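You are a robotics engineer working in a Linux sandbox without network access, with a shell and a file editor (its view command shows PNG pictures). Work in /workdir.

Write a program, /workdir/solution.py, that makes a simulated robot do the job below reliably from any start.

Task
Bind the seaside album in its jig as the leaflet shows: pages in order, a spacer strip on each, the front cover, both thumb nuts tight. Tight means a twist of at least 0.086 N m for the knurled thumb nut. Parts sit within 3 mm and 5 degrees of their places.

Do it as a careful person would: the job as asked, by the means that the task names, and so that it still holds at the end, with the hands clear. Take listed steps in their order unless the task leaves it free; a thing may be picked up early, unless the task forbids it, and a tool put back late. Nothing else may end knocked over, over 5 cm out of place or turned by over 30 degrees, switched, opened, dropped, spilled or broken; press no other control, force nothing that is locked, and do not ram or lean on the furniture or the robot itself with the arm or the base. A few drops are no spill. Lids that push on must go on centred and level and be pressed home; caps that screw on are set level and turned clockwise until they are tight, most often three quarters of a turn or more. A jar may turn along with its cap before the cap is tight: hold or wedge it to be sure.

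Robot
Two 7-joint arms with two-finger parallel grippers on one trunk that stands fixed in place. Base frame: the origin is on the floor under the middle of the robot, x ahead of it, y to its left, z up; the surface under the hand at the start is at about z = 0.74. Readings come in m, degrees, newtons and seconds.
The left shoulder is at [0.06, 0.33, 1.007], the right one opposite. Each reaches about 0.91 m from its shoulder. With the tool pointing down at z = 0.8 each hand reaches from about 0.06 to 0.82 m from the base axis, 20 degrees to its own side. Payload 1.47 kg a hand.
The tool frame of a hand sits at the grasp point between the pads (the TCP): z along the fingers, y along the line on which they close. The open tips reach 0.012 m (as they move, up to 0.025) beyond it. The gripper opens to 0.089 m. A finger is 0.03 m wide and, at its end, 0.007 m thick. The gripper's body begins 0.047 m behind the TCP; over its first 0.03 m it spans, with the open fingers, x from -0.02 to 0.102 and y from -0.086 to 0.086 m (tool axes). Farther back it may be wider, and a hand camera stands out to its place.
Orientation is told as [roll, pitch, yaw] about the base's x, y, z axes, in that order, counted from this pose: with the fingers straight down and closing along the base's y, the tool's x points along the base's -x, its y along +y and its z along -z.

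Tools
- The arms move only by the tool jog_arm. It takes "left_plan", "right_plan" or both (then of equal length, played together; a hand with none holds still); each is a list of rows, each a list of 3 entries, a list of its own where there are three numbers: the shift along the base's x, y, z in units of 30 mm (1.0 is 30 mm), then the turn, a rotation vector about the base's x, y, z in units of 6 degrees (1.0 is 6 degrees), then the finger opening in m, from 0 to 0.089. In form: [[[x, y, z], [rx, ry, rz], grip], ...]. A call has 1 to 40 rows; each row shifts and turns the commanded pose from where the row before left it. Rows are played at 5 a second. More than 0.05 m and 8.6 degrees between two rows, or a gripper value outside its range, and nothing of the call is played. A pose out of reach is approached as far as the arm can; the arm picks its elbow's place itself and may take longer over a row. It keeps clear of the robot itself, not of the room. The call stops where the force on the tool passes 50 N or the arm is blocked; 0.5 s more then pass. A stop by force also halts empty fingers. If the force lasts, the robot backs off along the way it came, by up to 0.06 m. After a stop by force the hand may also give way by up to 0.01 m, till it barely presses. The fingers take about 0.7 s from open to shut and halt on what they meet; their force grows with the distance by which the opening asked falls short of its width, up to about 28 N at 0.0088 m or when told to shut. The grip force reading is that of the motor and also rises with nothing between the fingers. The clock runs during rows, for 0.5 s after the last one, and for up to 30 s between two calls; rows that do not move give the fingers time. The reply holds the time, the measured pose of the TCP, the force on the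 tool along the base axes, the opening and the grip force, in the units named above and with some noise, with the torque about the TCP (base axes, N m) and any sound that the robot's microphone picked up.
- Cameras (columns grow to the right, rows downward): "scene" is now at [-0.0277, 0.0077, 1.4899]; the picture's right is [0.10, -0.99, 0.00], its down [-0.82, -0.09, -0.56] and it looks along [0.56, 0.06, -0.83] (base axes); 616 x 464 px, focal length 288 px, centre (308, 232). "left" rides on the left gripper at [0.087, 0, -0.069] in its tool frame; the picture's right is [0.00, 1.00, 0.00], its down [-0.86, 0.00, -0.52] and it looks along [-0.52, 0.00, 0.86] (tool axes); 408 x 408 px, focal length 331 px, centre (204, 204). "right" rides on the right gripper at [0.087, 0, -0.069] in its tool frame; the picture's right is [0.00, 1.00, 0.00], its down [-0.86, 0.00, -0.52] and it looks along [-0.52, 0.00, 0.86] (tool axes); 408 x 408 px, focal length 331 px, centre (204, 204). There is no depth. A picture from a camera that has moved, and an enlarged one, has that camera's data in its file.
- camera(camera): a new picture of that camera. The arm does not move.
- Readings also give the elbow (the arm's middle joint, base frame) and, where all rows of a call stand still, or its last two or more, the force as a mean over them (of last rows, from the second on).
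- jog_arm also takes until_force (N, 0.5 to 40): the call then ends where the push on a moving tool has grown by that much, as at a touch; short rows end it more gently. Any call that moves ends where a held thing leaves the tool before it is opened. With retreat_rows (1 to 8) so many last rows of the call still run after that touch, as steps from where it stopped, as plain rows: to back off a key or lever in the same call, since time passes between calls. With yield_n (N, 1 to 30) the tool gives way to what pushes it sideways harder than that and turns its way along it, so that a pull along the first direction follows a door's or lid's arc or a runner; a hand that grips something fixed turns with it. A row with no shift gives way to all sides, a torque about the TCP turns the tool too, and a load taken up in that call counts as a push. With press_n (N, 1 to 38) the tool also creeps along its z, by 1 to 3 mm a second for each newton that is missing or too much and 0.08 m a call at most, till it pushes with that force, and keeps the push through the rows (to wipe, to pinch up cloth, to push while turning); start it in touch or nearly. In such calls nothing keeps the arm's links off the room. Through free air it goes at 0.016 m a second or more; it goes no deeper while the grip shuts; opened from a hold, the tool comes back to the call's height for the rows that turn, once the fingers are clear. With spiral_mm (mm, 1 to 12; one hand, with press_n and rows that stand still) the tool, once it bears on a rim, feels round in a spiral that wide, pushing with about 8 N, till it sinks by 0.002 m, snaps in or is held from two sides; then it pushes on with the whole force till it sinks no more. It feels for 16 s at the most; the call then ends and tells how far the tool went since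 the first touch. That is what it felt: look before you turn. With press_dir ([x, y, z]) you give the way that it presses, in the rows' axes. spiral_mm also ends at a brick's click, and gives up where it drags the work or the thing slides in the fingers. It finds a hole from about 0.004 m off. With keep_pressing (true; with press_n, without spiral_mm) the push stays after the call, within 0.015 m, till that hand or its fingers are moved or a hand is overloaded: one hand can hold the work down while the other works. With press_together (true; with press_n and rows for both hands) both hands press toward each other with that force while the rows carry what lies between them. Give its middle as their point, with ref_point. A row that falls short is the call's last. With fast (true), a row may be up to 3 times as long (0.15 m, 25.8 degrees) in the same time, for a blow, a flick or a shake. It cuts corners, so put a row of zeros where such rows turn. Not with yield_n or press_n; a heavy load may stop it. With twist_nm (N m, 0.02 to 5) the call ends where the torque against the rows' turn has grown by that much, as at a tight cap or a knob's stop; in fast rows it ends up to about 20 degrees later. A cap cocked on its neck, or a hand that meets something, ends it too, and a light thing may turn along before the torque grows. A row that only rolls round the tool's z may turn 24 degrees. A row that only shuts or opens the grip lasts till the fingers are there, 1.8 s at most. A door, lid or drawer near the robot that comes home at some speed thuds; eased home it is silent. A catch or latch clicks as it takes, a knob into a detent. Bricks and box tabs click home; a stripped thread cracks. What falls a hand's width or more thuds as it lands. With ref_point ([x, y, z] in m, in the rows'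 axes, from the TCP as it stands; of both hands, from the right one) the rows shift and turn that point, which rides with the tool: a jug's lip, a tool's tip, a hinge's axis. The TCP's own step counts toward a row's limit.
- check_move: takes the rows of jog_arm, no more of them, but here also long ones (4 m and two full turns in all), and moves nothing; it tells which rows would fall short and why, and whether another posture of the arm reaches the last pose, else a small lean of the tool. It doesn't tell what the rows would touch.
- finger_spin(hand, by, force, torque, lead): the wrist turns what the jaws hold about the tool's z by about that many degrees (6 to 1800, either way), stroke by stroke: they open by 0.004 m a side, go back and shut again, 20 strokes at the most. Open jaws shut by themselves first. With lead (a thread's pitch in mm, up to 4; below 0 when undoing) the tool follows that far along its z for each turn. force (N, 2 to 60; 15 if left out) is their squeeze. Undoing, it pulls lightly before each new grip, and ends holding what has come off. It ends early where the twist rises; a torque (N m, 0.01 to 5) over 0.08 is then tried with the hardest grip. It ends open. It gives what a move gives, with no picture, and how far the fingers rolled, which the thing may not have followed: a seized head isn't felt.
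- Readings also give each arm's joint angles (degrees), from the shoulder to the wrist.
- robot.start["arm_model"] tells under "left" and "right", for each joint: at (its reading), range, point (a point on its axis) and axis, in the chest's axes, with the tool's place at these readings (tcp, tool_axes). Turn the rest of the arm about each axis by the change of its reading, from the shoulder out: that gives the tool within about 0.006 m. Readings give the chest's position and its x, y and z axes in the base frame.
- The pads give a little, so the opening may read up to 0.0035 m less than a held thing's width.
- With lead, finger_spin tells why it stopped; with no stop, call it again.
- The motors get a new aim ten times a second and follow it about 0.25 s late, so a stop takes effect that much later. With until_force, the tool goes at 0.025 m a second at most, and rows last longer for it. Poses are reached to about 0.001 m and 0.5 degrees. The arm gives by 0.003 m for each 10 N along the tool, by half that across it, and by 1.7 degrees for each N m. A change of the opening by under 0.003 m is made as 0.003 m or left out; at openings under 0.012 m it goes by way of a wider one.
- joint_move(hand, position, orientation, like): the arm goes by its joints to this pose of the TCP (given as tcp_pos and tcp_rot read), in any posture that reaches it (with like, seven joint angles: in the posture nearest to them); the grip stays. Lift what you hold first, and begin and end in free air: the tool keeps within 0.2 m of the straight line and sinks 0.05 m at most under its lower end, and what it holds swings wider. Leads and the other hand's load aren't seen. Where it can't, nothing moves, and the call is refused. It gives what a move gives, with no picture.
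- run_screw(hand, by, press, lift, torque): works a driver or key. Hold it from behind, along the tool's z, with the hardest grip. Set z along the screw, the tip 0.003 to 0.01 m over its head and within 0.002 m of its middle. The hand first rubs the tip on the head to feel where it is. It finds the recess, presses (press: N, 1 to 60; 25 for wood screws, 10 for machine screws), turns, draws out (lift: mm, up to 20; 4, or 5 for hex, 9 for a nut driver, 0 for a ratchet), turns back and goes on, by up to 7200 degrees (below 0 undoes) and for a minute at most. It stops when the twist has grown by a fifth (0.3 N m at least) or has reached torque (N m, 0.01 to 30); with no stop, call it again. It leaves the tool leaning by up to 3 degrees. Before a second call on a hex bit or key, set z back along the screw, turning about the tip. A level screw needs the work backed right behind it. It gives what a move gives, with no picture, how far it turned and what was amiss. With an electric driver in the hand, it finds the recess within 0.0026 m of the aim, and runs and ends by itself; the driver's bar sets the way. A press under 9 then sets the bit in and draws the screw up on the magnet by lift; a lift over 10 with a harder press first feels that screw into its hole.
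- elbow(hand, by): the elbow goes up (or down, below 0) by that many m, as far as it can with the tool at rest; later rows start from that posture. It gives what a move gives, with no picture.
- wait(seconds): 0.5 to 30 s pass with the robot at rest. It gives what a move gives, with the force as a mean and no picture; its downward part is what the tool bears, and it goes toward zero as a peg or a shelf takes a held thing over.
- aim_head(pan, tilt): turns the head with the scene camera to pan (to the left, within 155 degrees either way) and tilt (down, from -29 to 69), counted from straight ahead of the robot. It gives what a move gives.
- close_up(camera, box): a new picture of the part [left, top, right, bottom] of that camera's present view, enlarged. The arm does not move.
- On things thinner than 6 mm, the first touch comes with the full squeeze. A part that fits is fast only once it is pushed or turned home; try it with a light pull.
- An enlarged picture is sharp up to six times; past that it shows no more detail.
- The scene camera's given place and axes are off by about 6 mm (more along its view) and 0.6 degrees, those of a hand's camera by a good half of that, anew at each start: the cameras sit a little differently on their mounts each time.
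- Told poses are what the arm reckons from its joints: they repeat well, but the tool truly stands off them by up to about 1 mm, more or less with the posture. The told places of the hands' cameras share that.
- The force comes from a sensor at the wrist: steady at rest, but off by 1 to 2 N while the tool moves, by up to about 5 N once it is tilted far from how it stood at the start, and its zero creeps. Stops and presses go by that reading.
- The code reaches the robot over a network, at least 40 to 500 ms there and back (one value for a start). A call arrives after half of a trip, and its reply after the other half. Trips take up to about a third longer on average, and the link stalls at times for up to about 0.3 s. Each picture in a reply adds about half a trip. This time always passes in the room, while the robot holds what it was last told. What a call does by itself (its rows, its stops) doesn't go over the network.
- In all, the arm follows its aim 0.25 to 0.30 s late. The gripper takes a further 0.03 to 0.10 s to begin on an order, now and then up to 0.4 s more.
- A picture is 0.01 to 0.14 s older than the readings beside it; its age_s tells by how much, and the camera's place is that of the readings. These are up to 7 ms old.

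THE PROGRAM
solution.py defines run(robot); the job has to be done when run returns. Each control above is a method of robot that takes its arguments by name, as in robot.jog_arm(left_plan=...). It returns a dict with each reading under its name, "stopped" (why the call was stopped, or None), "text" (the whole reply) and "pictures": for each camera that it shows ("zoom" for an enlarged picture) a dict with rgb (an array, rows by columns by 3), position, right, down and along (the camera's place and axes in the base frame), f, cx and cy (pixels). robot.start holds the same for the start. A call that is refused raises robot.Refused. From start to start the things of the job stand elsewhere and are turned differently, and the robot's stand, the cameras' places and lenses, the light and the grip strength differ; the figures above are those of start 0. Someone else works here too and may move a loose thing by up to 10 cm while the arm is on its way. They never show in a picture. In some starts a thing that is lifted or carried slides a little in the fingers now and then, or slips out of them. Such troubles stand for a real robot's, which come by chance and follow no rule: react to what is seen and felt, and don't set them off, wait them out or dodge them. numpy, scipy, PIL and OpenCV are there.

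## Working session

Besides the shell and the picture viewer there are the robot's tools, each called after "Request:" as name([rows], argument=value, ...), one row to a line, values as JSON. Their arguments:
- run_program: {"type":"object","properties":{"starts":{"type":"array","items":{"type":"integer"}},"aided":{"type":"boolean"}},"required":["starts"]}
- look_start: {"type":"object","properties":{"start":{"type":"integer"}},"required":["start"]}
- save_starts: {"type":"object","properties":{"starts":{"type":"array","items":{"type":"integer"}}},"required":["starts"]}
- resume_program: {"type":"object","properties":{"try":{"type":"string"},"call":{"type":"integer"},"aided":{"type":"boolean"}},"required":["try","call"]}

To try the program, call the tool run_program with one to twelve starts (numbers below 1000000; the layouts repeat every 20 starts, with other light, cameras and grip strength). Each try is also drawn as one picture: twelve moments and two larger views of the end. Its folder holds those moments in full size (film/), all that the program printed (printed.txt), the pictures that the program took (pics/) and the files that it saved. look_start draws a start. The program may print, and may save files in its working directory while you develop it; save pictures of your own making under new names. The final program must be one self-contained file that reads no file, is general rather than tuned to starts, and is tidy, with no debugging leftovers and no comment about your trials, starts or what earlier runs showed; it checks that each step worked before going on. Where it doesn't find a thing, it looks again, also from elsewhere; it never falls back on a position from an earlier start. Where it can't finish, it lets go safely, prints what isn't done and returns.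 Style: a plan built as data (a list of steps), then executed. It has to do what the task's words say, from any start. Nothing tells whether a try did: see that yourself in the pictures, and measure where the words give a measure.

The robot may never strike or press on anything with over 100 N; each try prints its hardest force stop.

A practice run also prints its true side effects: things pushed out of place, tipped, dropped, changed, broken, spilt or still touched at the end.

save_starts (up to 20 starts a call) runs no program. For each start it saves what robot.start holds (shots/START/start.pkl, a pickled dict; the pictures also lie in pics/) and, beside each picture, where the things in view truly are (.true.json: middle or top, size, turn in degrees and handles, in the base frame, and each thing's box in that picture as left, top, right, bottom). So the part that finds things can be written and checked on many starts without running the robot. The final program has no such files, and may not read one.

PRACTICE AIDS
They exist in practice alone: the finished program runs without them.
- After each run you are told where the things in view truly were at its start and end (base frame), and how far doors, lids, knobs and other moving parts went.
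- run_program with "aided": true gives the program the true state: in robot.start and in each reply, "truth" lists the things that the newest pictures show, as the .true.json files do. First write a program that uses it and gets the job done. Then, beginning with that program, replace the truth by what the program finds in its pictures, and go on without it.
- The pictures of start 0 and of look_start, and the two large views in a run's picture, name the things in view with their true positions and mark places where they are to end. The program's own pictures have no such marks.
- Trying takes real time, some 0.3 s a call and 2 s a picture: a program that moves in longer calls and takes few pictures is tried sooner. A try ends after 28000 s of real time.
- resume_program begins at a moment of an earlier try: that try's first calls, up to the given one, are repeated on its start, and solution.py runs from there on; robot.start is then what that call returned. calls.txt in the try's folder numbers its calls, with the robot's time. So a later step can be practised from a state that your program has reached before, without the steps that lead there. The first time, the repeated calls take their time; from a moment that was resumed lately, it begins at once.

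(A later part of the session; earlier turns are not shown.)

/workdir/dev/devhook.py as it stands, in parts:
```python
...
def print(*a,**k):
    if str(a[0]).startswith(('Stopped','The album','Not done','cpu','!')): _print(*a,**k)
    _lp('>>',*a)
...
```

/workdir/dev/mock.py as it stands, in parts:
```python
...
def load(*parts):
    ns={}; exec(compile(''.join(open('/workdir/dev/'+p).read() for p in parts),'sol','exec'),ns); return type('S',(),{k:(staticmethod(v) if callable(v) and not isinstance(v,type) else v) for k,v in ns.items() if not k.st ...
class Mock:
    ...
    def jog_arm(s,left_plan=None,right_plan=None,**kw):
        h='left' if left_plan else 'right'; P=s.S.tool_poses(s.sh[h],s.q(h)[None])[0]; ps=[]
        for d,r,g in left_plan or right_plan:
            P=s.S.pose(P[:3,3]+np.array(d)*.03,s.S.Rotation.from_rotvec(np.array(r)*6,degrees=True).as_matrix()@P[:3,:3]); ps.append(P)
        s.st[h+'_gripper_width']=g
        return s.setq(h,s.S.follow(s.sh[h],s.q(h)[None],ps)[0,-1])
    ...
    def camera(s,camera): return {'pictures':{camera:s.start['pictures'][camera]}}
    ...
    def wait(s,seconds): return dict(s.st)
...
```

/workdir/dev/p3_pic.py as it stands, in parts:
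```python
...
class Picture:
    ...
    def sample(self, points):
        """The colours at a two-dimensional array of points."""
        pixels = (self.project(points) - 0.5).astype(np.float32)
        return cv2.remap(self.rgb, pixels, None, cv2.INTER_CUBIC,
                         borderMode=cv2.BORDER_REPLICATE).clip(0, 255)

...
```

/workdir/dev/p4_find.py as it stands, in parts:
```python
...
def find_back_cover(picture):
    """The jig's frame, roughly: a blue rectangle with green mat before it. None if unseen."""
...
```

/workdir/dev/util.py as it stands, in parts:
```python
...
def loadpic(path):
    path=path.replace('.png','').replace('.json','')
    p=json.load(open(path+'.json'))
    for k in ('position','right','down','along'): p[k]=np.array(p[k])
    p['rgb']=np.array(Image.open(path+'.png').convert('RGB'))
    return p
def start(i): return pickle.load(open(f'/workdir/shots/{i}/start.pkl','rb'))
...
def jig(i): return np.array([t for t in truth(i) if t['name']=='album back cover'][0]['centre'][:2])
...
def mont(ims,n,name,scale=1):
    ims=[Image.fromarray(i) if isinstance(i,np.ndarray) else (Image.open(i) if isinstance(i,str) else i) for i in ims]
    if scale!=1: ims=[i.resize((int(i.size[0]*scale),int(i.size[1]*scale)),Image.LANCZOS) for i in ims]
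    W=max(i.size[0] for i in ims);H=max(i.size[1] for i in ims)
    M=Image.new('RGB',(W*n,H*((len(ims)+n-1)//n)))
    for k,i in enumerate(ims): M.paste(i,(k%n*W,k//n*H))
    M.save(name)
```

```bash
cd /workdir/dev; sed -n '/== the far nut/,$p' ../runs/015_start1007/log.txt | cut -c1-330
```

```text
>> == the far nut
201 jog_a l t=398.9 p=[0.3761, 0.0973, 0.869] r=[-0.2, 0.2, -179.4] F=[0.7, 0.3, 0.4] T=[-0.04, 0.1, -0.01] w=0.0876 g=0.0 q=[-118, -34, 78, 41, 41, 56, -68]   
202 close_up left [170, 68, 241, 139]
>> post [-0.0308 -0.1604  0.    ]
203 joint l t=402.4 p=[0.3398, -0.0452, 1.0327] r=[55.1, 17.0, 179.3] F=[0.0, -0.8, -3.2] T=[-0.3, -0.07, 0.03] w=0.0876 g=0.0 q=[-93, -34, 38, 28, -50, 6, 7] dq=1   
204 joint l t=405.2 p=[0.2614, 0.2308, 0.9075] r=[0.1, 31.3, -179.7] F=[-0.6, 1.9, 0.4] T=[-0.21, -0.07, -0.14] w=0.0876 g=0.0 q=[-68, -35, -2, 14, -138, -46, 81] dq=1   
205 camera left 
206 joint l t=408.9 p=[0.2956, 0.1902, 0.8319] r=[0.0, 0.1, -179.7] F=[1.1, 0.4, 0.3] T=[-0.06, 0.15, -0.01] w=0.0876 g=0.0 q=[-136, -24, 91, 40, -144, -46, 108] dq=6   
207 close_up left [154, 168, 250, 264]
208 jog_a l t=411.2 p=[0.2955, 0.1905, 0.8317] r=[0.0, 0.1, -179.7] F=[1.0, 0.4, 0.5] T=[-0.06, 0.14, -0.01] w=0.0404 g=0.0 q=[-136, -24, 91, 40, -144, -46, 108]   
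209 jog_a l t=412.6 p=[0.2961, 0.1905, 0.7922] r=[-0.1, -0.2, -179.4] F=[0.7, 0.0, 0.3] T=[0.01, 0.12, 0.0] w=0.0404 g=0.0 q=[-147, -27, 103, 38, -138, -40, 102]   
210 jog_a l t=414.9 p=[0.2963, 0.1907, 0.7767] r=[-0.1, -0.1, -179.4] F=[0.4, 0.0, 0.1] T=[0.0, 0.07, 0.0] w=0.04 g=0.0 q=[-152, -27, 108, 38, -136, -38, 100] {'until_force': 3}  
211 jog_a l t=416.9 p=[0.2964, 0.1907, 0.7768] r=[-0.1, -0.1, -179.4] F=[0.4, 0.0, 0.2] T=[0.0, 0.07, 0.0] w=0.0185 g=16.5 q=[-152, -27, 108, 38, -136, -38, 100]   
212 jog_a l t=419.8 p=[0.4365, 0.0975, 0.8594] r=[-0.1, -0.1, -179.4] F=[0.7, 0.1, 0.2] T=[-0.02, 0.1, 0.0] w=0.0185 g=16.7 q=[-170, -47, 114, 82, -134, -67, 110]   
213 jog_a l t=421.2 p=[0.4369, 0.0964, 0.8497] r=[0.0, -0.2, -179.4] F=[0.9, -0.1, 0.5] T=[0.02, 0.14, 0.0] w=0.0185 g=16.8 q=[-171, -48, 115, 82, -133, -66, 110]   
214 close_up left [151, 246, 252, 347]
>> nut [ 0.0068  1.1626 -0.0021] [-0.4187 -1.1445 14.9493]
215 jog_a l t=423.5 p=[0.4371, 0.0965, 0.8413] r=[-0.1, -0.2, -179.4] F=[0.8, -0.1, 0.4] T=[0.01, 0.12, 0.0] w=0.0185 g=16.9 q=[-171, -48, 116, 81, -132, -65, 109]   
216 jog_a l t=426.5 p=[0.4369, 0.096, 0.8335] r=[0.0, -0.1, -179.4] F=[0.7, -0.1, 0.7] T=[0.0, 0.09, -0.01] w=0.0185 g=17.2 q=[-171, -49, 116, 80, -131, -64, 108] {'until_force': 4} STOP stopped in row 11 (left hand): touch 
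>> nut depth 0.004302020266560458
217 finge l t=494.6 p=[0.4357, 0.0967, 0.8296] r=[-0.9, -0.1, -179.9] F=[0.9, 0.0, 0.8] T=[0.0, 0.14, -0.02] w=0.0283 g=0.0 q=[-164, -74, 92, 77, -105, -86, 93] {'by': 1080, 'lead': 0.7, 'torque': 0.13}  ['fingers rolled: 1080.0', 'strokes: 7']
>> spin None 0.008182199263498724 [0.9 0.  0.8]
218 finge l t=572.4 p=[0.4364, 0.096, 0.8268] r=[-1.0, -0.3, -149.8] F=[0.9, -0.1, 0.9] T=[0.02, 0.15, -0.01] w=0.0283 g=0.1 q=[-165, -72, 94, 78, -108, -84, 65] {'by': 1080, 'lead': 0.7, 'torque': 0.13} STOP the twist at the wrist rose to the torque asked for ['fingers rolled: 1067.0', 'strokes: 8']
>> spin the twist at the wrist rose to the torque asked for 0.010978126144401745 [ 0.9 -0.1  0.9]
219 jog_a l t=573.8 p=[0.4364, 0.096, 0.8269] r=[-1.0, -0.3, -149.8] F=[0.8, -0.2, 0.4] T=[0.01, 0.12, 0.0] w=0.0175 g=27.8 q=[-165, -72, 94, 78, -108, -83, 65]   
220 jog_a l t=575.2 p=[0.4364, 0.096, 0.8268] r=[-0.8, -0.3, -151.4] F=[-0.1, -0.2, 1.4] T=[-0.08, 0.1, -0.12] w=0.0175 g=27.8 q=[-165, -71, 95, 78, -109, -82, 67] {'twist_nm': 0.11} STOP stopped in row 3 (left hand): the torque grew by the amount asked; the commanded pose is now the measured one 
>> twist stopped in row 3 (left hand): the torque grew by the amount asked; the commanded pose is now the measured one [-0.08  0.1  -0.12]
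221 wait l t=576.5 p=[0.4365, 0.0961, 0.8269] r=[-0.8, -0.3, -151.3] F=[-0.6, -0.3, 0.9] T=[-0.1, 0.07, -0.07] w=0.0175 g=28.5 q=[-165, -71, 95, 78, -109, -82, 67] {'seconds': 0.5}  
>> twist [-0.1   0.07 -0.07]
222 jog_a l t=578.0 p=[0.4368, 0.0963, 0.8268] r=[-0.8, -0.3, -151.3] F=[0.6, 0.0, 0.8] T=[0.0, 0.1, -0.01] w=0.0296 g=0.2 q=[-165, -71, 95, 78, -109, -82, 67]   
223 jog_a l t=579.6 p=[0.4365, 0.0969, 0.8876] r=[-0.8, -0.3, -151.3] F=[0.5, 0.3, 0.2] T=[-0.04, 0.1, -0.01] w=0.0296 g=0.1 q=[-165, -63, 93, 82, -117, -84, 71]   
224 jog_a l t=581.3 p=[0.4365, 0.0969, 0.8873] r=[-0.8, -0.3, -151.3] F=[0.6, 0.2, 0.4] T=[-0.03, 0.1, -0.01] w=0.088 g=0.1 q=[-165, -63, 93, 82, -117, -84, 71]   
>> == the near nut
225 jog_a l t=583.4 p=[0.3071, 0.0953, 0.8689] r=[-0.3, 0.2, -179.0] F=[1.0, 0.4, 0.6] T=[-0.05, 0.16, -0.01] w=0.088 g=0.1 q=[-160, -60, 84, 52, -118, -77, 73]   
226 close_up left [168, 71, 239, 142]
>> post [-0.6983  0.9939  0.    ]
227 joint l t=586.9 p=[0.2618, 0.2313, 0.9074] r=[0.0, 31.1, -179.9] F=[-0.3, 2.2, 0.5] T=[-0.26, -0.01, -0.18] w=0.088 g=0.1 q=[-68, -35, -1, 14, -138, -46, 82] dq=1   
228 camera left 
229 jog_a l t=589.6 p=[0.2939, 0.2793, 0.8324] r=[0.0, 0.3, -179.2] F=[1.0, 0.4, 0.7] T=[-0.06, 0.16, -0.02] w=0.088 g=0.1 q=[-96, -12, 75, 35, -161, -40, 143]   
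230 close_up left [154, 169, 249, 264]
231 jog_a l t=591.9 p=[0.2934, 0.2794, 0.8322] r=[0.0, 0.3, -179.1] F=[0.8, 0.5, 0.7] T=[-0.08, 0.13, -0.01] w=0.04 g=0.1 q=[-96, -12, 75, 35, -161, -40, 143]   
232 jog_a l t=593.4 p=[0.2947, 0.281, 0.7914] r=[0.0, 0.3, -179.1] F=[0.8, 0.6, 0.8] T=[-0.1, 0.13, -0.01] w=0.04 g=0.0 q=[-122, -15, 100, 33, -152, -33, 134]   
233 jog_a l t=595.5 p=[0.2954, 0.2812, 0.7771] r=[0.0, 0.3, -179.1] F=[0.9, 0.4, 0.9] T=[-0.06, 0.14, -0.01] w=0.04 g=0.0 q=[-129, -17, 107, 32, -148, -31, 129] {'until_force': 3}  
234 jog_a l t=597.7 p=[0.2955, 0.2812, 0.7771] r=[0.0, -0.2, -179.1] F=[0.8, 0.4, 0.8] T=[-0.04, 0.15, -0.01] w=0.0175 g=16.1 q=[-130, -17, 107, 32, -147, -32, 129]   
235 jog_a l t=600.8 p=[0.3663, 0.0975, 0.8598] r=[-0.2, -0.2, -179.0] F=[1.1, 0.5, 0.6] T=[-0.07, 0.17, 0.0] w=0.0175 g=16.7 q=[-167, -36, 111, 67, -140, -59, 104]   
236 jog_a l t=602.3 p=[0.3658, 0.0979, 0.8508] r=[-0.2, -0.1, -179.1] F=[0.6, 0.7, 0.5] T=[-0.1, 0.11, 0.0] w=0.0175 g=16.5 q=[-167, -39, 110, 66, -137, -59, 101]   
237 close_up left [152, 245, 253, 346]
>> nut [0.4666 1.2465 0.0052] [ 0.0826 -0.9081 15.2463]
238 jog_a l t=604.8 p=[0.3659, 0.0965, 0.8409] r=[-0.2, -0.2, -179.1] F=[1.0, 0.4, 0.4] T=[-0.06, 0.16, -0.01] w=0.0175 g=16.6 q=[-168, -40, 111, 65, -136, -58, 100]   
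239 jog_a l t=607.5 p=[0.366, 0.0964, 0.8339] r=[-0.2, -0.2, -179.1] F=[1.0, 0.3, 0.9] T=[-0.07, 0.13, -0.01] w=0.0175 g=16.9 q=[-168, -40, 111, 65, -135, -58, 99] {'until_force': 4} STOP stopped in row 9 (left hand): touch 
>> nut depth 0.0041967372224961386
240 finge l t=675.3 p=[0.3659, 0.0967, 0.8304] r=[-0.9, -0.1, -179.5] F=[0.9, 0.5, 1.1] T=[-0.08, 0.14, -0.01] w=0.0264 g=0.1 q=[-162, -66, 92, 61, -111, -78, 82] {'by': 1080, 'lead': 0.7, 'torque': 0.13}  ['fingers rolled: 1080.0', 'strokes: 7']
>> spin None 0.007683780570592602 [0.9 0.5 1.1]
241 finge l t=734.6 p=[0.3656, 0.0963, 0.8265] r=[-0.6, -0.2, 100.7] F=[0.5, 0.1, 0.6] T=[0.0, 0.09, -0.01] w=0.0264 g=0.1 q=[-161, -73, 88, 59, -105, -83, 158] {'by': 1080, 'lead': 0.7, 'torque': 0.13}  ['fingers rolled: 980.0', 'strokes: 6']
>> spin None 0.011589654516865111 [0.5 0.1 0.6]
242 finge l t=756.8 p=[0.3657, 0.0968, 0.8267] r=[0.4, 0.6, -103.3] F=[0.6, -0.1, 0.7] T=[0.02, 0.1, -0.01] w=0.0264 g=0.1 q=[-164, -52, 101, 62, -121, -66, 12] {'by': 1080, 'lead': 0.7, 'torque': 0.13} STOP the twist at the wrist rose to the torque asked for ['fingers rolled: 69.0', 'strokes: 2']
>> spin the twist at the wrist rose to the torque asked for 0.011404071471563748 [ 0.6 -0.1  0.7]
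243 jog_a l t=758.4 p=[0.3657, 0.0968, 0.8267] r=[0.4, 0.6, -103.3] F=[0.6, 0.0, 0.9] T=[0.01, 0.12, -0.01] w=0.0175 g=28.2 q=[-164, -52, 101, 62, -121, -66, 12]   
244 jog_a l t=763.2 p=[0.3657, 0.0968, 0.8266] r=[0.3, 0.7, -125.2] F=[0.2, 0.1, 1.5] T=[0.1, 0.07, -0.09] w=0.0175 g=27.6 q=[-162, -56, 98, 61, -117, -69, 31] {'twist_nm': 0.11} STOP stopped in row 12 (left hand): the torque grew by the amount asked; the commanded pose is now the measured one 
>> twist stopped in row 12 (left hand): the torque grew by the amount asked; the commanded pose is now the measured one [ 0.1   0.07 -0.09]
245 wait l t=764.5 p=[0.3657, 0.0968, 0.8266] r=[0.3, 0.6, -125.1] F=[0.6, -0.7, 0.7] T=[0.09, 0.15, -0.05] w=0.0175 g=28.2 q=[-162, -56, 98, 61, -117, -69, 31] {'seconds': 0.5}  
>> twist [ 0.09  0.15 -0.05]
246 jog_a l t=766.0 p=[0.3661, 0.0969, 0.8265] r=[0.3, 0.6, -125.1] F=[0.3, -0.3, 0.5] T=[0.03, 0.07, -0.02] w=0.0296 g=0.1 q=[-162, -56, 98, 61, -117, -69, 31]   
247 jog_a l t=767.6 p=[0.3663, 0.0971, 0.8868] r=[0.3, 0.6, -125.1] F=[0.4, -0.2, 0.7] T=[0.04, 0.08, -0.02] w=0.0296 g=0.1 q=[-160, -54, 91, 65, -123, -75, 35]   
248 jog_a l t=769.3 p=[0.3663, 0.0969, 0.8865] r=[0.3, 0.6, -125.1] F=[0.7, -0.3, 0.7] T=[0.04, 0.12, -0.02] w=0.0884 g=0.1 q=[-160, -54, 91, 65, -123, -75, 35]   
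>> == clearing the hands
249 joint l t=772.3 p=[0.46, -0.0244, 0.9921] r=[54.1, 24.0, -152.6] F=[-0.5, 1.0, -1.3] T=[-0.15, -0.15, -0.05] w=0.0884 g=0.0 q=[-155, 17, 111, 46, -124, 13, 51] dq=6   
250 joint l t=774.8 p=[0.4015, 0.1626, 0.8729] r=[-0.4, 35.0, 90.2] F=[0.7, -1.2, -1.1] T=[0.05, 0.12, -0.08] w=0.0884 g=0.1 q=[-147, 15, 137, 31, -60, 53, 123] dq=6   
251 camera left 
252 jog_a l t=778.8 p=[0.3385, 0.3913, 0.9778] r=[0.3, 0.1, -179.3] F=[0.6, -0.2, 0.8] T=[0.03, 0.1, -0.01] w=0.0884 g=0.1 q=[-117, 51, 141, 34, -30, 79, 41]   
253 camera scene 
>> The album is bound.
>> cpu 8.7
```

```bash
cd /workdir/runs/015_start1007; sed -n '236,246p' calls.txt | cut -c1-200; ls | grep -v '^p[0-9]'; cat printed.txt | tail -5; cat /workdir/dev/e7.py | head -40; python3 -c "
import json;d=json.load(open('/workdir/shots/7/pics/000_scene.true.json'))
for t in d['things']: print(t)"
```

```text
236 602.3 s jog_arm
237 602.6 s close_up
238 604.8 s jog_arm
239 607.5 s jog_arm
240 675.3 s finger_spin
241 734.6 s finger_spin
242 756.8 s finger_spin
243 758.4 s jog_arm
244 763.2 s jog_arm
245 764.5 s wait
246 766.0 s jog_arm
calls.txt
film
film.png
log.txt
pics
printed.txt
solution.py
The album is bound.
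cpu 8.7

BENCH_Z=.74
def setup(robot,J):
    rd=dict(robot.start); room=Room(J[1]-.665); B=pose([*J,0])
    room.boxes={'rack':(B,(-.066,-.32,0),(.066,-.12,.907)),'jig':(B,(-.066,-.085,0),(.066,.085,.81)),'leaf':(B,(.16,-.27,0),(.37,.27,1.01))}
    L,R=Arm(robot,'left',rd,room),Arm(robot,'right',rd,room); L.other,R.other=R,L
    return L,R,B
def run(robot):
    T=robot.start['truth']
    J=[t for t in T if 'back cover' in t['name']][0]['centre'][:2]
    L,R,B=setup(robot,J)
    P=B@pose((0,.066,.81)); posts=apply(P,[[-.035,0,0],[.035,0,0]])
    obs=P@pose((0,.067,.064),rot('x',-35)@rot('z',90)@TOOL_DOWN)
    for v in (P@hand_down((0,.055,.12),90),obs,P@hand_down((0,.055,.06),90),P@hand_down((-.025,.025,.08),135),P@hand_down((-.03,.02,.12),180),P@hand_down((-.035,-.01,.06),180)):
        L.glide(v); L.look(posts,.012)
    L.grip(0)
    L.move(B@hand_down((0,.066,.812),180)); L.feel(B@hand_down((0,.066,.79),180),4,.001); L.call('wait',seconds=.5)
    L.move(B@hand_down((0,.066,.88),180),B@hand_down((-.07,.105,.88),180),B@hand_down((-.07,.105,.79),180)); L.feel(B@hand_down((-.07,.105,.76),180),4,.001); L.call('wait',seconds=.5)
    L.move(B@hand_down((-.07,.105,.88),180)); L.grip(.088)
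    L.glide(B@hand_down((0.02,.22,.96),180)); L.look()
    L.glide(B@hand_down((0.02,.14,.84),180)); L.look(apply(B,[[-.037,.14,.764],[.077,.14,.764]]),.012)
    L.glide(B@hand_down((-.09,.2,.94),180)); L.look()
    N=[t['centre'][:2] for t in robot.camera(camera='left')['truth'] if 'nut' in t['name']]
    L.glide(hand_down((*N[0],.84),180)); L.look([[*N[0],.762]],.025)
    L.glide(B@hand_down((-.06,.36,.96),180))
    robot.camera(camera='scene')
    sc=Picture(robot.start['pictures']['scene'])
    robot.close_up(camera='scene',box=sc.box_round(apply(B,[[.165,.27,.74],[.165,-.27,.74],[.36,.27,1.01],[.36,-.27,1.01]]),.02))
    R.glide(B@hand_down((-.03,.066,.96),0)); R.look(posts,.012)
    R.glide(B@hand_down((-.03,-.2,.96),0)); R.look()
    R.glide(B@hand_down((-.07,-.24,.96),0)); R.look()
{'name': 'whale album page', 'centre': [0.4, -0.19, 0.825], 'size': [0.152, 0.114, 0.005], 'yaw': 90.0, 'tilt': 92, 'foot_top_z': [0.749, 0.901], 'box': [372, 191, 388, 253]}
{'name': 'spacer strip', 'centre': [0.42, 0.17, 0.762], 'size': [0.02, 0.114, 0.003], 'yaw': -90.0, 'tilt': 0, 'foot_top_z': [0.761, 0.764], 'box': [246, 215, 256, 249]}
{'name': 'seahorse album page', 'centre': [0.4, -0.102, 0.825], 'size': [0.152, 0.114, 0.005], 'yaw': 90.0, 'tilt': 91, 'foot_top_z': [0.749, 0.901], 'box': [343, 191, 352, 253]}
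{'name': 'spacer strip', 'centre': [0.42, 0.222, 0.762], 'size': [0.02, 0.114, 0.003], 'yaw': -90.0, 'tilt': 0, 'foot_top_z': [0.761, 0.764], 'box': [228, 215, 239, 249]}
{'name': 'octopus album page', 'centre': [0.4, -0.234, 0.825], 'size': [0.152, 0.114, 0.005], 'yaw': 90.0, 'tilt': 91, 'foot_top_z': [0.749, 0.901], 'box': [387, 191, 406, 253]}
{'name': 'spacer strip', 'centre': [0.42, 0.274, 0.762], 'size': [0.02, 0.114, 0.003], 'yaw': -90.0, 'tilt': 0, 'foot_top_z': [0.761, 0.764], 'box': [209, 215, 222, 249]}
{'name': 'compass album page', 'centre': [0.4, -0.146, 0.825], 'size': [0.152, 0.114, 0.005], 'yaw': 90.0, 'tilt': 92, 'foot_top_z': [0.749, 0.901], 'box': [358, 191, 370, 253]}
{'name': 'spacer strip', 'centre': [0.42, 0.326, 0.762], 'size': [0.02, 0.114, 0.003], 'yaw': -90.0, 'tilt': 0, 'foot_top_z': [0.761, 0.764], 'box': [191, 215, 205, 249]}
{'name': 'album front cover', 'centre': [0.4, -0.281, 0.828], 'size': [0.158, 0.12, 0.003], 'yaw': -3.0, 'tilt': 90, 'foot_top_z': [0.749, 0.907], 'box': [403, 188, 427, 254]}
{'name': 'knurled thumb nut', 'centre': [0.295, 0.19, 0.755], 'size': [0.018, 0.018, 0.013], 'yaw': 90.0, 'tilt': 0, 'foot_top_z': [0.749, 0.762], 'box': [236, 268, 244, 275]}
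{'name': 'knurled thumb nut', 'centre': [0.294, 0.28, 0.755], 'size': [0.018, 0.018, 0.013], 'yaw': 75.0, 'tilt': 0, 'foot_top_z': [0.749, 0.762], 'box': [204, 268, 211, 275]}
{'name': 'album back cover', 'centre': [0.4, 0.03, 0.792], 'size': [0.158, 0.12, 0.035], 'yaw': -90.0, 'tilt': 0, 'foot_top_z': [0.775, 0.81], 'box': [270, 217, 327, 253]}
{'name': 'album leaflet', 'centre': [0.658, 0.047, 0.873], 'size': [0.42, 0.193, 0.265], 'yaw': -91.0, 'tilt': 0, 'foot_top_z': [0.74, 1.005], 'box': [216, 94, 368, 198]}
{'name': 'album project board', 'centre': [0.38, 0.03, 0.76], 'size': [0.66, 0.32, 0.04], 'yaw': -90.0, 'tilt': 0, 'foot_top_z': [0.74, 0.78], 'box': [173, 201, 423, 300]}
```

```bash
cd /workdir/dev; cp ../solution.py /workdir/dev/solution_dev015.py; cat > ../solution.py <<'E'
import numpy as np
def run(robot):
    Z=[0,0,0]
    def show(tag,r):
        extra=[l for l in r['text'].split('\n') if not l.startswith(('left','right','time','chest','head','stops so','hardest','stopped'))]
        print(tag,r['left_tcp_pos'][2],r['left_tcp_rot'][2],'F',r['left_wrist_force'],'T',r['left_ft_torque'],r['left_gripper_width'],r['left_grasp_force'],r['stopped'] or '',extra or '')
    def nut():
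        print([(t['centre'],t['yaw']) for t in robot.camera(camera='left')['truth'] if 'nut' in t['name']])
    show('back',robot.jog_arm(left_plan=[[Z,[0,0,20/6],.03]]*7+[[Z,Z,.03]]*3))
    show('open',robot.wait(seconds=1))
    show('grip',robot.jog_arm(left_plan=[[Z,Z,0]]*4)); nut()
    for k in range(26):
        r=robot.jog_arm(left_plan=[[Z,[0,0,-3/6],0]]*2+[[Z,Z,0]]*4); show(k,r)
        if k%3==2: nut()
        if r['left_ft_torque'][2]<-.22: break
    for k in range(3): show('wait',robot.wait(seconds=1))
    nut()
    show('open',robot.jog_arm(left_plan=[[Z,Z,.03]]*5)); nut()
E
```

```text
(no output)
```

Request:
resume_program(try="015_start1007", call=241, aided=true)

```text
start 1007: the program ran to its end; ended at 809 s after 44 calls; force stops 0; side effects: none; picture: runs/018_start1007/film.png
truly, at the start (base frame, m): whale album page middle [0.4, -0.19, 0.825], turned 90.0 degrees; spacer strip middle [0.42, 0.17, 0.762], turned -90.0 degrees; seahorse album page middle [0.4, -0.102, 0.825], turned 90.0 degrees; spacer strip middle [0.42, 0.222, 0.762], turned -90.0 degrees; octopus album page middle [0.4, -0.234, 0.825], turned 90.0 degrees; spacer strip middle [0.42, 0.274, 0.762], turned -90.0 degrees; compass album page middle [0.4, -0.146, 0.825], turned 90.0 degrees; spacer strip middle [0.42, 0.326, 0.762], turned -90.0 degrees; album front cover middle [0.4, -0.281, 0.828], turned -3.0 degrees; knurled thumb nut middle [0.295, 0.19, 0.755], turned 90.0 degrees; knurled thumb nut middle [0.294, 0.28, 0.755], turned 75.0 degrees; album back cover middle [0.4, 0.03, 0.792], turned -90.0 degrees; album project board middle [0.38, 0.03, 0.76], turned -90.0 degrees; album leaflet middle [0.658, 0.047, 0.873], turned -92.0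 degrees
truly, at the end (base frame, m): seahorse album page middle [0.399, 0.03, 0.785], turned -91.0 degrees; octopus album page middle [0.401, 0.03, 0.79], turned -90.0 degrees; album front cover middle [0.401, 0.029, 0.799], turned -90.0 degrees; knurled thumb nut middle [0.436, 0.096, 0.807], turned 97.0 degrees; knurled thumb nut middle [0.366, 0.096, 0.807], turned 67.0 degrees; album project board middle [0.38, 0.03, 0.76], turned -90.0 degrees; album leaflet middle [0.658, 0.047, 0.873], turned -92.0 degrees
807], 97.0), ([0.366, 0.096, 0.807], 152.0)]
3 0.8266 -143.1 F [0.6, -0.1, 0.9] T [0.01, 0.13, -0.03] 0.0175 27.9  
4 0.8265 -149.2 F [0.9, -0.1, 0.9] T [0.02, 0.13, -0.01] 0.0175 27.8  
5 0.8265 -155.1 F [0.4, -0.3, 1.1] T [0.07, 0.08, -0.03] 0.0175 27.7  
[([0.436, 0.096, 0.807], 97.0), ([0.366, 0.096, 0.807], 134.0)]
6 0.8265 -161.4 F [0.7, -0.3, 0.9] T [0.02, 0.11, -0.02] 0.0175 27.9  
7 0.8265 -167.2 F [0.4, 0.3, 0.9] T [0.03, 0.08, -0.01] 0.0175 27.9  
8 0.8265 -173.0 F [0.8, -0.1, 0.6] T [0.02, 0.11, 0.02] 0.0175 27.2  
[([0.436, 0.096, 0.807], 97.0), ([0.366, 0.096, 0.807], 117.0)]
9 0.8264 -179.2 F [0.8, 0.2, 0.8] T [-0.02, 0.12, 0.04] 0.0175 28.1  
10 0.8264 175.1 F [0.7, -0.1, 0.7] T [0.03, 0.09, 0.06] 0.0175 27.9  
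11 0.8265 168.9 F [0.4, 0.2, 0.9] T [0.0, 0.11, 0.06] 0.0175 27.5  
[([0.436, 0.096, 0.807], 97.0), ([0.366, 0.096, 0.807], 101.0)]
12 0.8264 163.0 F [0.6, -0.1, 0.7] T [-0.01, 0.09, 0.09] 0.0175 27.4  
13 0.8264 156.9 F [0.8, -0.5, 0.6] T [0.04, 0.12, 0.1] 0.0175 27.4  
14 0.8264 151.1 F [0.8, -0.4, 0.9] T [0.02, 0.14, 0.15] 0.0175 27.8  
[([0.436, 0.096, 0.807], 97.0), ([0.366, 0.096, 0.807], 88.0)]
15 0.8264 145.4 F [2.5, 0.7, 0.9] T [0.0, 0.06, 0.12] 0.0179 28.6  
16 0.8265 138.8 F [0.3, 0.3, 0.9] T [-0.01, 0.1, 0.05] 0.0185 27.9  
17 0.8265 133.0 F [0.9, -0.2, 0.9] T [0.01, 0.14, 0.07] 0.0185 27.3  
[([0.436, 0.096, 0.807], 97.0), ([0.366, 0.096, 0.807], 86.0)]
18 0.8264 126.6 F [1.2, -0.1, 0.7] T [-0.01, 0.21, 0.03] 0.0185 27.4  
19 0.8264 121.0 F [0.2, -0.4, 0.8] T [0.0, 0.05, 0.05] 0.0185 27.9  
20 0.8264 115.1 F [0.6, 0.0, 0.8] T [0.0, 0.12, 0.03] 0.0185 27.3  
[([0.436, 0.096, 0.807], 97.0), ([0.366, 0.096, 0.807], 75.0)]
21 0.8264 108.8 F [0.8, 0.4, 0.4] T [0.0, 0.17, -0.02] 0.0179 28.2  
22 0.8264 102.9 F [0.8, -0.2, 1.1] T [0.01, 0.14, -0.05] 0.0175 28.2  
23 0.8264 96.8 F [-0.1, 0.7, 1.2] T [-0.05, 0.1, 0.06] 0.0175 28.0  
[([0.436, 0.096, 0.807], 97.0), ([0.366, 0.096, 0.807], 75.0)]
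24 0.8265 90.9 F [0.2, 0.3, 1.1] T [-0.04, 0.12, 0.07] 0.0175 28.0  
25 0.8264 85.2 F [0.2, 0.1, 0.8] T [-0.01, 0.1, 0.1] 0.0175 28.0  
wait 0.8264 85.1 F [0.3, 0.1, 0.8] T [-0.01, 0.12, 0.07] 0.0175 28.1  
wait 0.8264 85.1 F [0.1, -0.1, 0.8] T [0.02, 0.08, 0.05] 0.0175 27.7  
wait 0.8264 85.1 F [0.3, 0.0, 0.8] T [0.01, 0.12, 0.04] 0.0175 27.6  
[([0.436, 0.096, 0.807], 97.0), ([0.366, 0.096, 0.807], 67.0)]
open 0.8264 84.6 F [0.3, 0.2, 0.6] T [-0.02, 0.06, -0.01] 0.0296 0.0  
[([0.436, 0.096, 0.807], 97.0), ([0.366, 0.096, 0.807], 67.0)]
```

```bash
cd /workdir/runs; ls | tail -4; cat 018_start1007/printed.txt | cut -c1-200; grep -h -A3 "^>> spin the" 01[45]_*/log.txt | cut -c1-260 | grep -v '^--' | head -60
```

```text
015_start1014
015_start1015
015_start1018
018_start1007
back 0.8264 -119.5 F [0.8, 0.4, 1.2] T [-0.04, 0.11, -0.02] 0.0296 0.1  
open 0.8264 -119.5 F [0.9, 0.2, 1.2] T [-0.02, 0.13, -0.01] 0.0296 0.1  
grip 0.8266 -119.5 F [1.0, -0.5, 1.6] T [-0.02, 0.09, -0.02] 0.0175 28.1  
[([0.436, 0.096, 0.807], 97.0), ([0.366, 0.096, 0.807], 169.0)]
0 0.8266 -125.1 F [0.5, 0.0, 1.0] T [-0.01, 0.09, -0.02] 0.0172 27.8  
1 0.8266 -131.4 F [0.3, 0.3, 1.0] T [-0.03, 0.06, -0.02] 0.0175 27.8  
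2 0.8266 -137.2 F [0.1, 0.0, 1.0] T [0.01, 0.07, -0.03] 0.0175 27.1  
[([0.436, 0.096, 0.807], 97.0), ([0.366, 0.096, 0.807], 152.0)]
3 0.8266 -143.1 F [0.6, -0.1, 0.9] T [0.01, 0.13, -0.03] 0.0175 27.9  
4 0.8265 -149.2 F [0.9, -0.1, 0.9] T [0.02, 0.13, -0.01] 0.0175 27.8  
5 0.8265 -155.1 F [0.4, -0.3, 1.1] T [0.07, 0.08, -0.03] 0.0175 27.7  
[([0.436, 0.096, 0.807], 97.0), ([0.366, 0.096, 0.807], 134.0)]
6 0.8265 -161.4 F [0.7, -0.3, 0.9] T [0.02, 0.11, -0.02] 0.0175 27.9  
7 0.8265 -167.2 F [0.4, 0.3, 0.9] T [0.03, 0.08, -0.01] 0.0175 27.9  
8 0.8265 -173.0 F [0.8, -0.1, 0.6] T [0.02, 0.11, 0.02] 0.0175 27.2  
[([0.436, 0.096, 0.807], 97.0), ([0.366, 0.096, 0.807], 117.0)]
9 0.8264 -179.2 F [0.8, 0.2, 0.8] T [-0.02, 0.12, 0.04] 0.0175 28.1  
10 0.8264 175.1 F [0.7, -0.1, 0.7] T [0.03, 0.09, 0.06] 0.0175 27.9  
11 0.8265 168.9 F [0.4, 0.2, 0.9] T [0.0, 0.11, 0.06] 0.0175 27.5  
[([0.436, 0.096, 0.807], 97.0), ([0.366, 0.096, 0.807], 101.0)]
12 0.8264 163.0 F [0.6, -0.1, 0.7] T [-0.01, 0.09, 0.09] 0.0175 27.4  
13 0.8264 156.9 F [0.8, -0.5, 0.6] T [0.04, 0.12, 0.1] 0.0175 27.4  
14 0.8264 151.1 F [0.8, -0.4, 0.9] T [0.02, 0.14, 0.15] 0.0175 27.8  
[([0.436, 0.096, 0.807], 97.0), ([0.366, 0.096, 0.807], 88.0)]
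15 0.8264 145.4 F [2.5, 0.7, 0.9] T [0.0, 0.06, 0.12] 0.0179 28.6  
16 0.8265 138.8 F [0.3, 0.3, 0.9] T [-0.01, 0.1, 0.05] 0.0185 27.9  
17 0.8265 133.0 F [0.9, -0.2, 0.9] T [0.01, 0.14, 0.07] 0.0185 27.3  
[([0.436, 0.096, 0.807], 97.0), ([0.366, 0.096, 0.807], 86.0)]
18 0.8264 126.6 F [1.2, -0.1, 0.7] T [-0.01, 0.21, 0.03] 0.0185 27.4  
19 0.8264 121.0 F [0.2, -0.4, 0.8] T [0.0, 0.05, 0.05] 0.0185 27.9  
20 0.8264 115.1 F [0.6, 0.0, 0.8] T [0.0, 0.12, 0.03] 0.0185 27.3  
[([0.436, 0.096, 0.807], 97.0), ([0.366, 0.096, 0.807], 75.0)]
21 0.8264 108.8 F [0.8, 0.4, 0.4] T [0.0, 0.17, -0.02] 0.0179 28.2  
22 0.8264 102.9 F [0.8, -0.2, 1.1] T [0.01, 0.14, -0.05] 0.0175 28.2  
23 0.8264 96.8 F [-0.1, 0.7, 1.2] T [-0.05, 0.1, 0.06] 0.0175 28.0  
[([0.436, 0.096, 0.807], 97.0), ([0.366, 0.096, 0.807], 75.0)]
24 0.8265 90.9 F [0.2, 0.3, 1.1] T [-0.04, 0.12, 0.07] 0.0175 28.0  
25 0.8264 85.2 F [0.2, 0.1, 0.8] T [-0.01, 0.1, 0.1] 0.0175 28.0  
wait 0.8264 85.1 F [0.3, 0.1, 0.8] T [-0.01, 0.12, 0.07] 0.0175 28.1  
wait 0.8264 85.1 F [0.1, -0.1, 0.8] T [0.02, 0.08, 0.05] 0.0175 27.7  
wait 0.8264 85.1 F [0.3, 0.0, 0.8] T [0.01, 0.12, 0.04] 0.0175 27.6  
[([0.436, 0.096, 0.807], 97.0), ([0.366, 0.096, 0.807], 67.0)]
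open 0.8264 84.6 F [0.3, 0.2, 0.6] T [-0.02, 0.06, -0.01] 0.0296 0.0  
[([0.436, 0.096, 0.807], 97.0), ([0.366, 0.096, 0.807], 67.0)]
>> spin the twist at the wrist rose to the torque asked for 0.009499162208166934 [ 0.4  0.3 -0.1]
218 jog_a l t=497.0 p=[0.4357, 0.0462, 0.8287] r=[0.4, -1.4, -14.8] F=[0.3, 0.1, -0.2] T=[-0.03, 0.04, 0.0] w=0.0175 g=26.1 q=[9, 17, -48, 52, 20, 42, 143]   
219 jog_a l t=497.9 p=[0.4357, 0.0461, 0.8287] r=[0.4, -1.4, -15.7] F=[0.4, 0.4, -0.1] T=[-0.08, 0.08, -0.11] w=0.0175 g=26.1 q=[10, 17, -48, 52, 20, 41, 144] {'twist_nm': 0.11} STOP stopped in row 2 (left hand): the torque grew by the amount asked; the comman
>> twist stopped in row 2 (left hand): the torque grew by the amount asked; the commanded pose is now the measured one [-0.08  0.08 -0.11]
>> spin the twist at the wrist rose to the torque asked for 0.00898974792218088 [ 0.2  0.3 -0.6]
244 jog_a l t=682.9 p=[0.3651, 0.0458, 0.8292] r=[-0.1, 0.9, -159.4] F=[0.2, 0.3, -0.6] T=[-0.05, 0.03, 0.0] w=0.0175 g=25.4 q=[-172, -65, 95, 69, -111, -77, 60]   
245 jog_a l t=683.8 p=[0.3651, 0.0457, 0.8292] r=[-0.1, 0.9, -160.3] F=[0.1, 0.3, -0.5] T=[-0.1, 0.02, -0.12] w=0.0175 g=25.8 q=[-172, -65, 95, 69, -111, -77, 61] {'twist_nm': 0.11} STOP stopped in row 2 (left hand): the torque grew by the amount asked; the co
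>> twist stopped in row 2 (left hand): the torque grew by the amount asked; the commanded pose is now the measured one [-0.1   0.02 -0.12]
>> spin the twist at the wrist rose to the torque asked for 0.008188764145823924 [-0.3 -0.2 -0.3]
220 jog_a l t=516.9 p=[0.4352, 0.046, 0.8302] r=[-1.0, -0.2, 162.1] F=[-0.2, -0.5, -0.2] T=[0.06, -0.02, 0.02] w=0.0176 g=23.0 q=[-174, -78, 90, 86, -101, -90, 110]   
221 jog_a l t=517.9 p=[0.4353, 0.0459, 0.8302] r=[-0.8, -0.2, 161.4] F=[-0.7, 0.1, 0.1] T=[-0.01, -0.03, -0.02] w=0.0176 g=22.8 q=[-174, -78, 90, 86, -102, -90, 110] {'twist_nm': 0.11} STOP stopped in row 2 (left hand): the torque grew by the amount asked; the
>> twist stopped in row 2 (left hand): the torque grew by the amount asked; the commanded pose is now the measured one [-0.01 -0.03 -0.02]
>> spin the twist at the wrist rose to the torque asked for 0.01210197539908442 [-0.4  0.  -0.4]
247 jog_a l t=583.9 p=[0.3683, 0.0451, 0.826] r=[0.0, -0.2, 148.5] F=[-0.1, 0.0, -0.2] T=[0.02, -0.03, 0.01] w=0.0172 g=22.7 q=[-173, -60, 100, 71, -116, -72, 116]   
248 jog_a l t=586.0 p=[0.3678, 0.0445, 0.8263] r=[0.1, -0.1, 137.8] F=[-0.1, -0.9, -0.4] T=[0.02, -0.07, -0.03] w=0.0172 g=23.2 q=[-173, -62, 98, 71, -115, -74, 126] {'twist_nm': 0.11} STOP stopped in row 7 (left hand): the torque grew by the amount asked; the
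>> twist stopped in row 7 (left hand): the torque grew by the amount asked; the commanded pose is now the measured one [ 0.02 -0.07 -0.03]
>> spin the twist at the wrist rose to the torque asked for 0.010978126144401745 [ 0.9 -0.1  0.9]
219 jog_a l t=573.8 p=[0.4364, 0.096, 0.8269] r=[-1.0, -0.3, -149.8] F=[0.8, -0.2, 0.4] T=[0.01, 0.12, 0.0] w=0.0175 g=27.8 q=[-165, -72, 94, 78, -108, -83, 65]   
220 jog_a l t=575.2 p=[0.4364, 0.096, 0.8268] r=[-0.8, -0.3, -151.4] F=[-0.1, -0.2, 1.4] T=[-0.08, 0.1, -0.12] w=0.0175 g=27.8 q=[-165, -71, 95, 78, -109, -82, 67] {'twist_nm': 0.11} STOP stopped in row 3 (left hand): the torque grew by the amount asked; the c
>> twist stopped in row 3 (left hand): the torque grew by the amount asked; the commanded pose is now the measured one [-0.08  0.1  -0.12]
>> spin the twist at the wrist rose to the torque asked for 0.011404071471563748 [ 0.6 -0.1  0.7]
243 jog_a l t=758.4 p=[0.3657, 0.0968, 0.8267] r=[0.4, 0.6, -103.3] F=[0.6, 0.0, 0.9] T=[0.01, 0.12, -0.01] w=0.0175 g=28.2 q=[-164, -52, 101, 62, -121, -66, 12]   
244 jog_a l t=763.2 p=[0.3657, 0.0968, 0.8266] r=[0.3, 0.7, -125.2] F=[0.2, 0.1, 1.5] T=[0.1, 0.07, -0.09] w=0.0175 g=27.6 q=[-162, -56, 98, 61, -117, -69, 31] {'twist_nm': 0.11} STOP stopped in row 12 (left hand): the torque grew by the amount asked; the comm
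>> twist stopped in row 12 (left hand): the torque grew by the amount asked; the commanded pose is now the measured one [ 0.1   0.07 -0.09]
```

```bash
cd /workdir/dev; cp solution_dev015.py ../solution.py; grep -h ">> face" ../runs/01[45]*/log.txt | tr '\n' ';'; echo; cat > v8.py <<'E'
from util import *
import mock,sys,glob
S,ns=mock.load('p0_head.py','p1_geom.py','p3_pic.py','p4_find.py')
np.set_printoptions(precision=2,suppress=True,linewidth=200)
def scenes():
    for s in [*range(20),*range(2000,2040)]: yield s,start(s)['pictures']['scene']
    for d in sorted(glob.glob('../runs/01[145]_start*')):
        try: yield int(d.split('start')[1]),loadpic(d+'/pics/000_scene')
        except FileNotFoundError: pass
if __name__=='__main__':
  ims=[]
  for s,d in scenes():
    p=S.Picture(d); J=jig(s%20); F=S.find_back_cover(p)
    c=np.median(p.sample(np.array([[[J[0]+x,J[1]+y,.778] for x in np.linspace(-.04,.04,9)] for y in np.linspace(-.06,.04,9)])),axis=(0,1))
    m=np.median(p.sample(np.array([[[J[0]+x,J[1]+y,.749] for x in np.linspace(-.16,-.11,9)] for y in np.linspace(-.2,.1,9)])),axis=(0,1))
    if F is None or np.linalg.norm(F[:2,3]-J)>.02 or s%8==0:
        print(s,None if F is None else ((F[:2,3]-J)*1e3).round(),c.round(),m.round(),p.rgb.mean((0,1)).round(),np.percentile(p.rgb,97,axis=(0,1)).round())
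    if F is None: ims.append(d['rgb'])
  mont(ims,2,'/workdir/view/a.png')
E
python v8.py
```

```text
>> face 0.7781534705314622 0.7792634279815251;>> face 0.7780534705314622 0.7743674847253774;>> face 0.7784534705314622 0.773849495712186;>> face 0.7777534705314623 0.7827654312982864;>> face 0.7782534705314622 0.7757241811600752;>> face 0.7778534705314623 0.7822113254908775;>> face 0.7778534705314623 0.769435072732672;>> face 0.7787534705314623 0.7769147278920532;>> face 0.7777534705314623 0.7670010450956551;>> face 0.7778534705314623 0.7712883098882246;
0 [ 1. -4.] [123. 134. 182.] [ 80. 102.  94.] [164. 156. 143.] [255. 254. 253.]
8 [-3.  1.] [102. 117. 167.] [69. 95. 91.] [156. 155. 150.] [247. 253. 254.]
16 [ 2. -1.] [ 92. 105. 152.] [54. 74. 71.] [128. 129. 124.] [216. 226. 230.]
2000 [-15.   3.] [111. 121. 169.] [67. 88. 83.] [153. 147. 141.] [240. 238. 238.]
2008 [-1. 13.] [ 95. 100. 140.] [68. 85. 80.] [139. 128. 118.] [223. 217. 214.]
2012 None [189. 212. 249.] [124. 166. 160.] [212. 210. 200.] [255. 255. 255.]
2016 [13. -7.] [109. 121. 168.] [62. 83. 78.] [133. 129. 122.] [212. 216. 221.]
2024 [-21.  -2.] [123. 128. 171.] [ 86. 106.  94.] [188. 175. 160.] [255. 255. 255.]
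2032 [-14.  -1.] [142. 153. 217.] [ 92. 119. 117.] [168. 160. 156.] [255. 254. 255.]
2033 None [120. 121. 155.] [77. 94. 79.] [159. 144. 125.] [254. 244. 231.]
155 [16. 13.] [128. 131. 179.] [ 81. 101.  94.] [158. 144. 133.] [228. 227. 228.]
21 [20. -1.] [101. 115. 172.] [ 73. 100.  99.] [160. 160. 158.] [255. 255. 255.]
1000 [ 4. -3.] [122. 127. 164.] [67. 82. 72.] [154. 141. 123.] [242. 238. 229.]
1018 None [110. 115. 142.] [67. 84. 69.] [153. 142. 121.] [242. 238. 221.]
```

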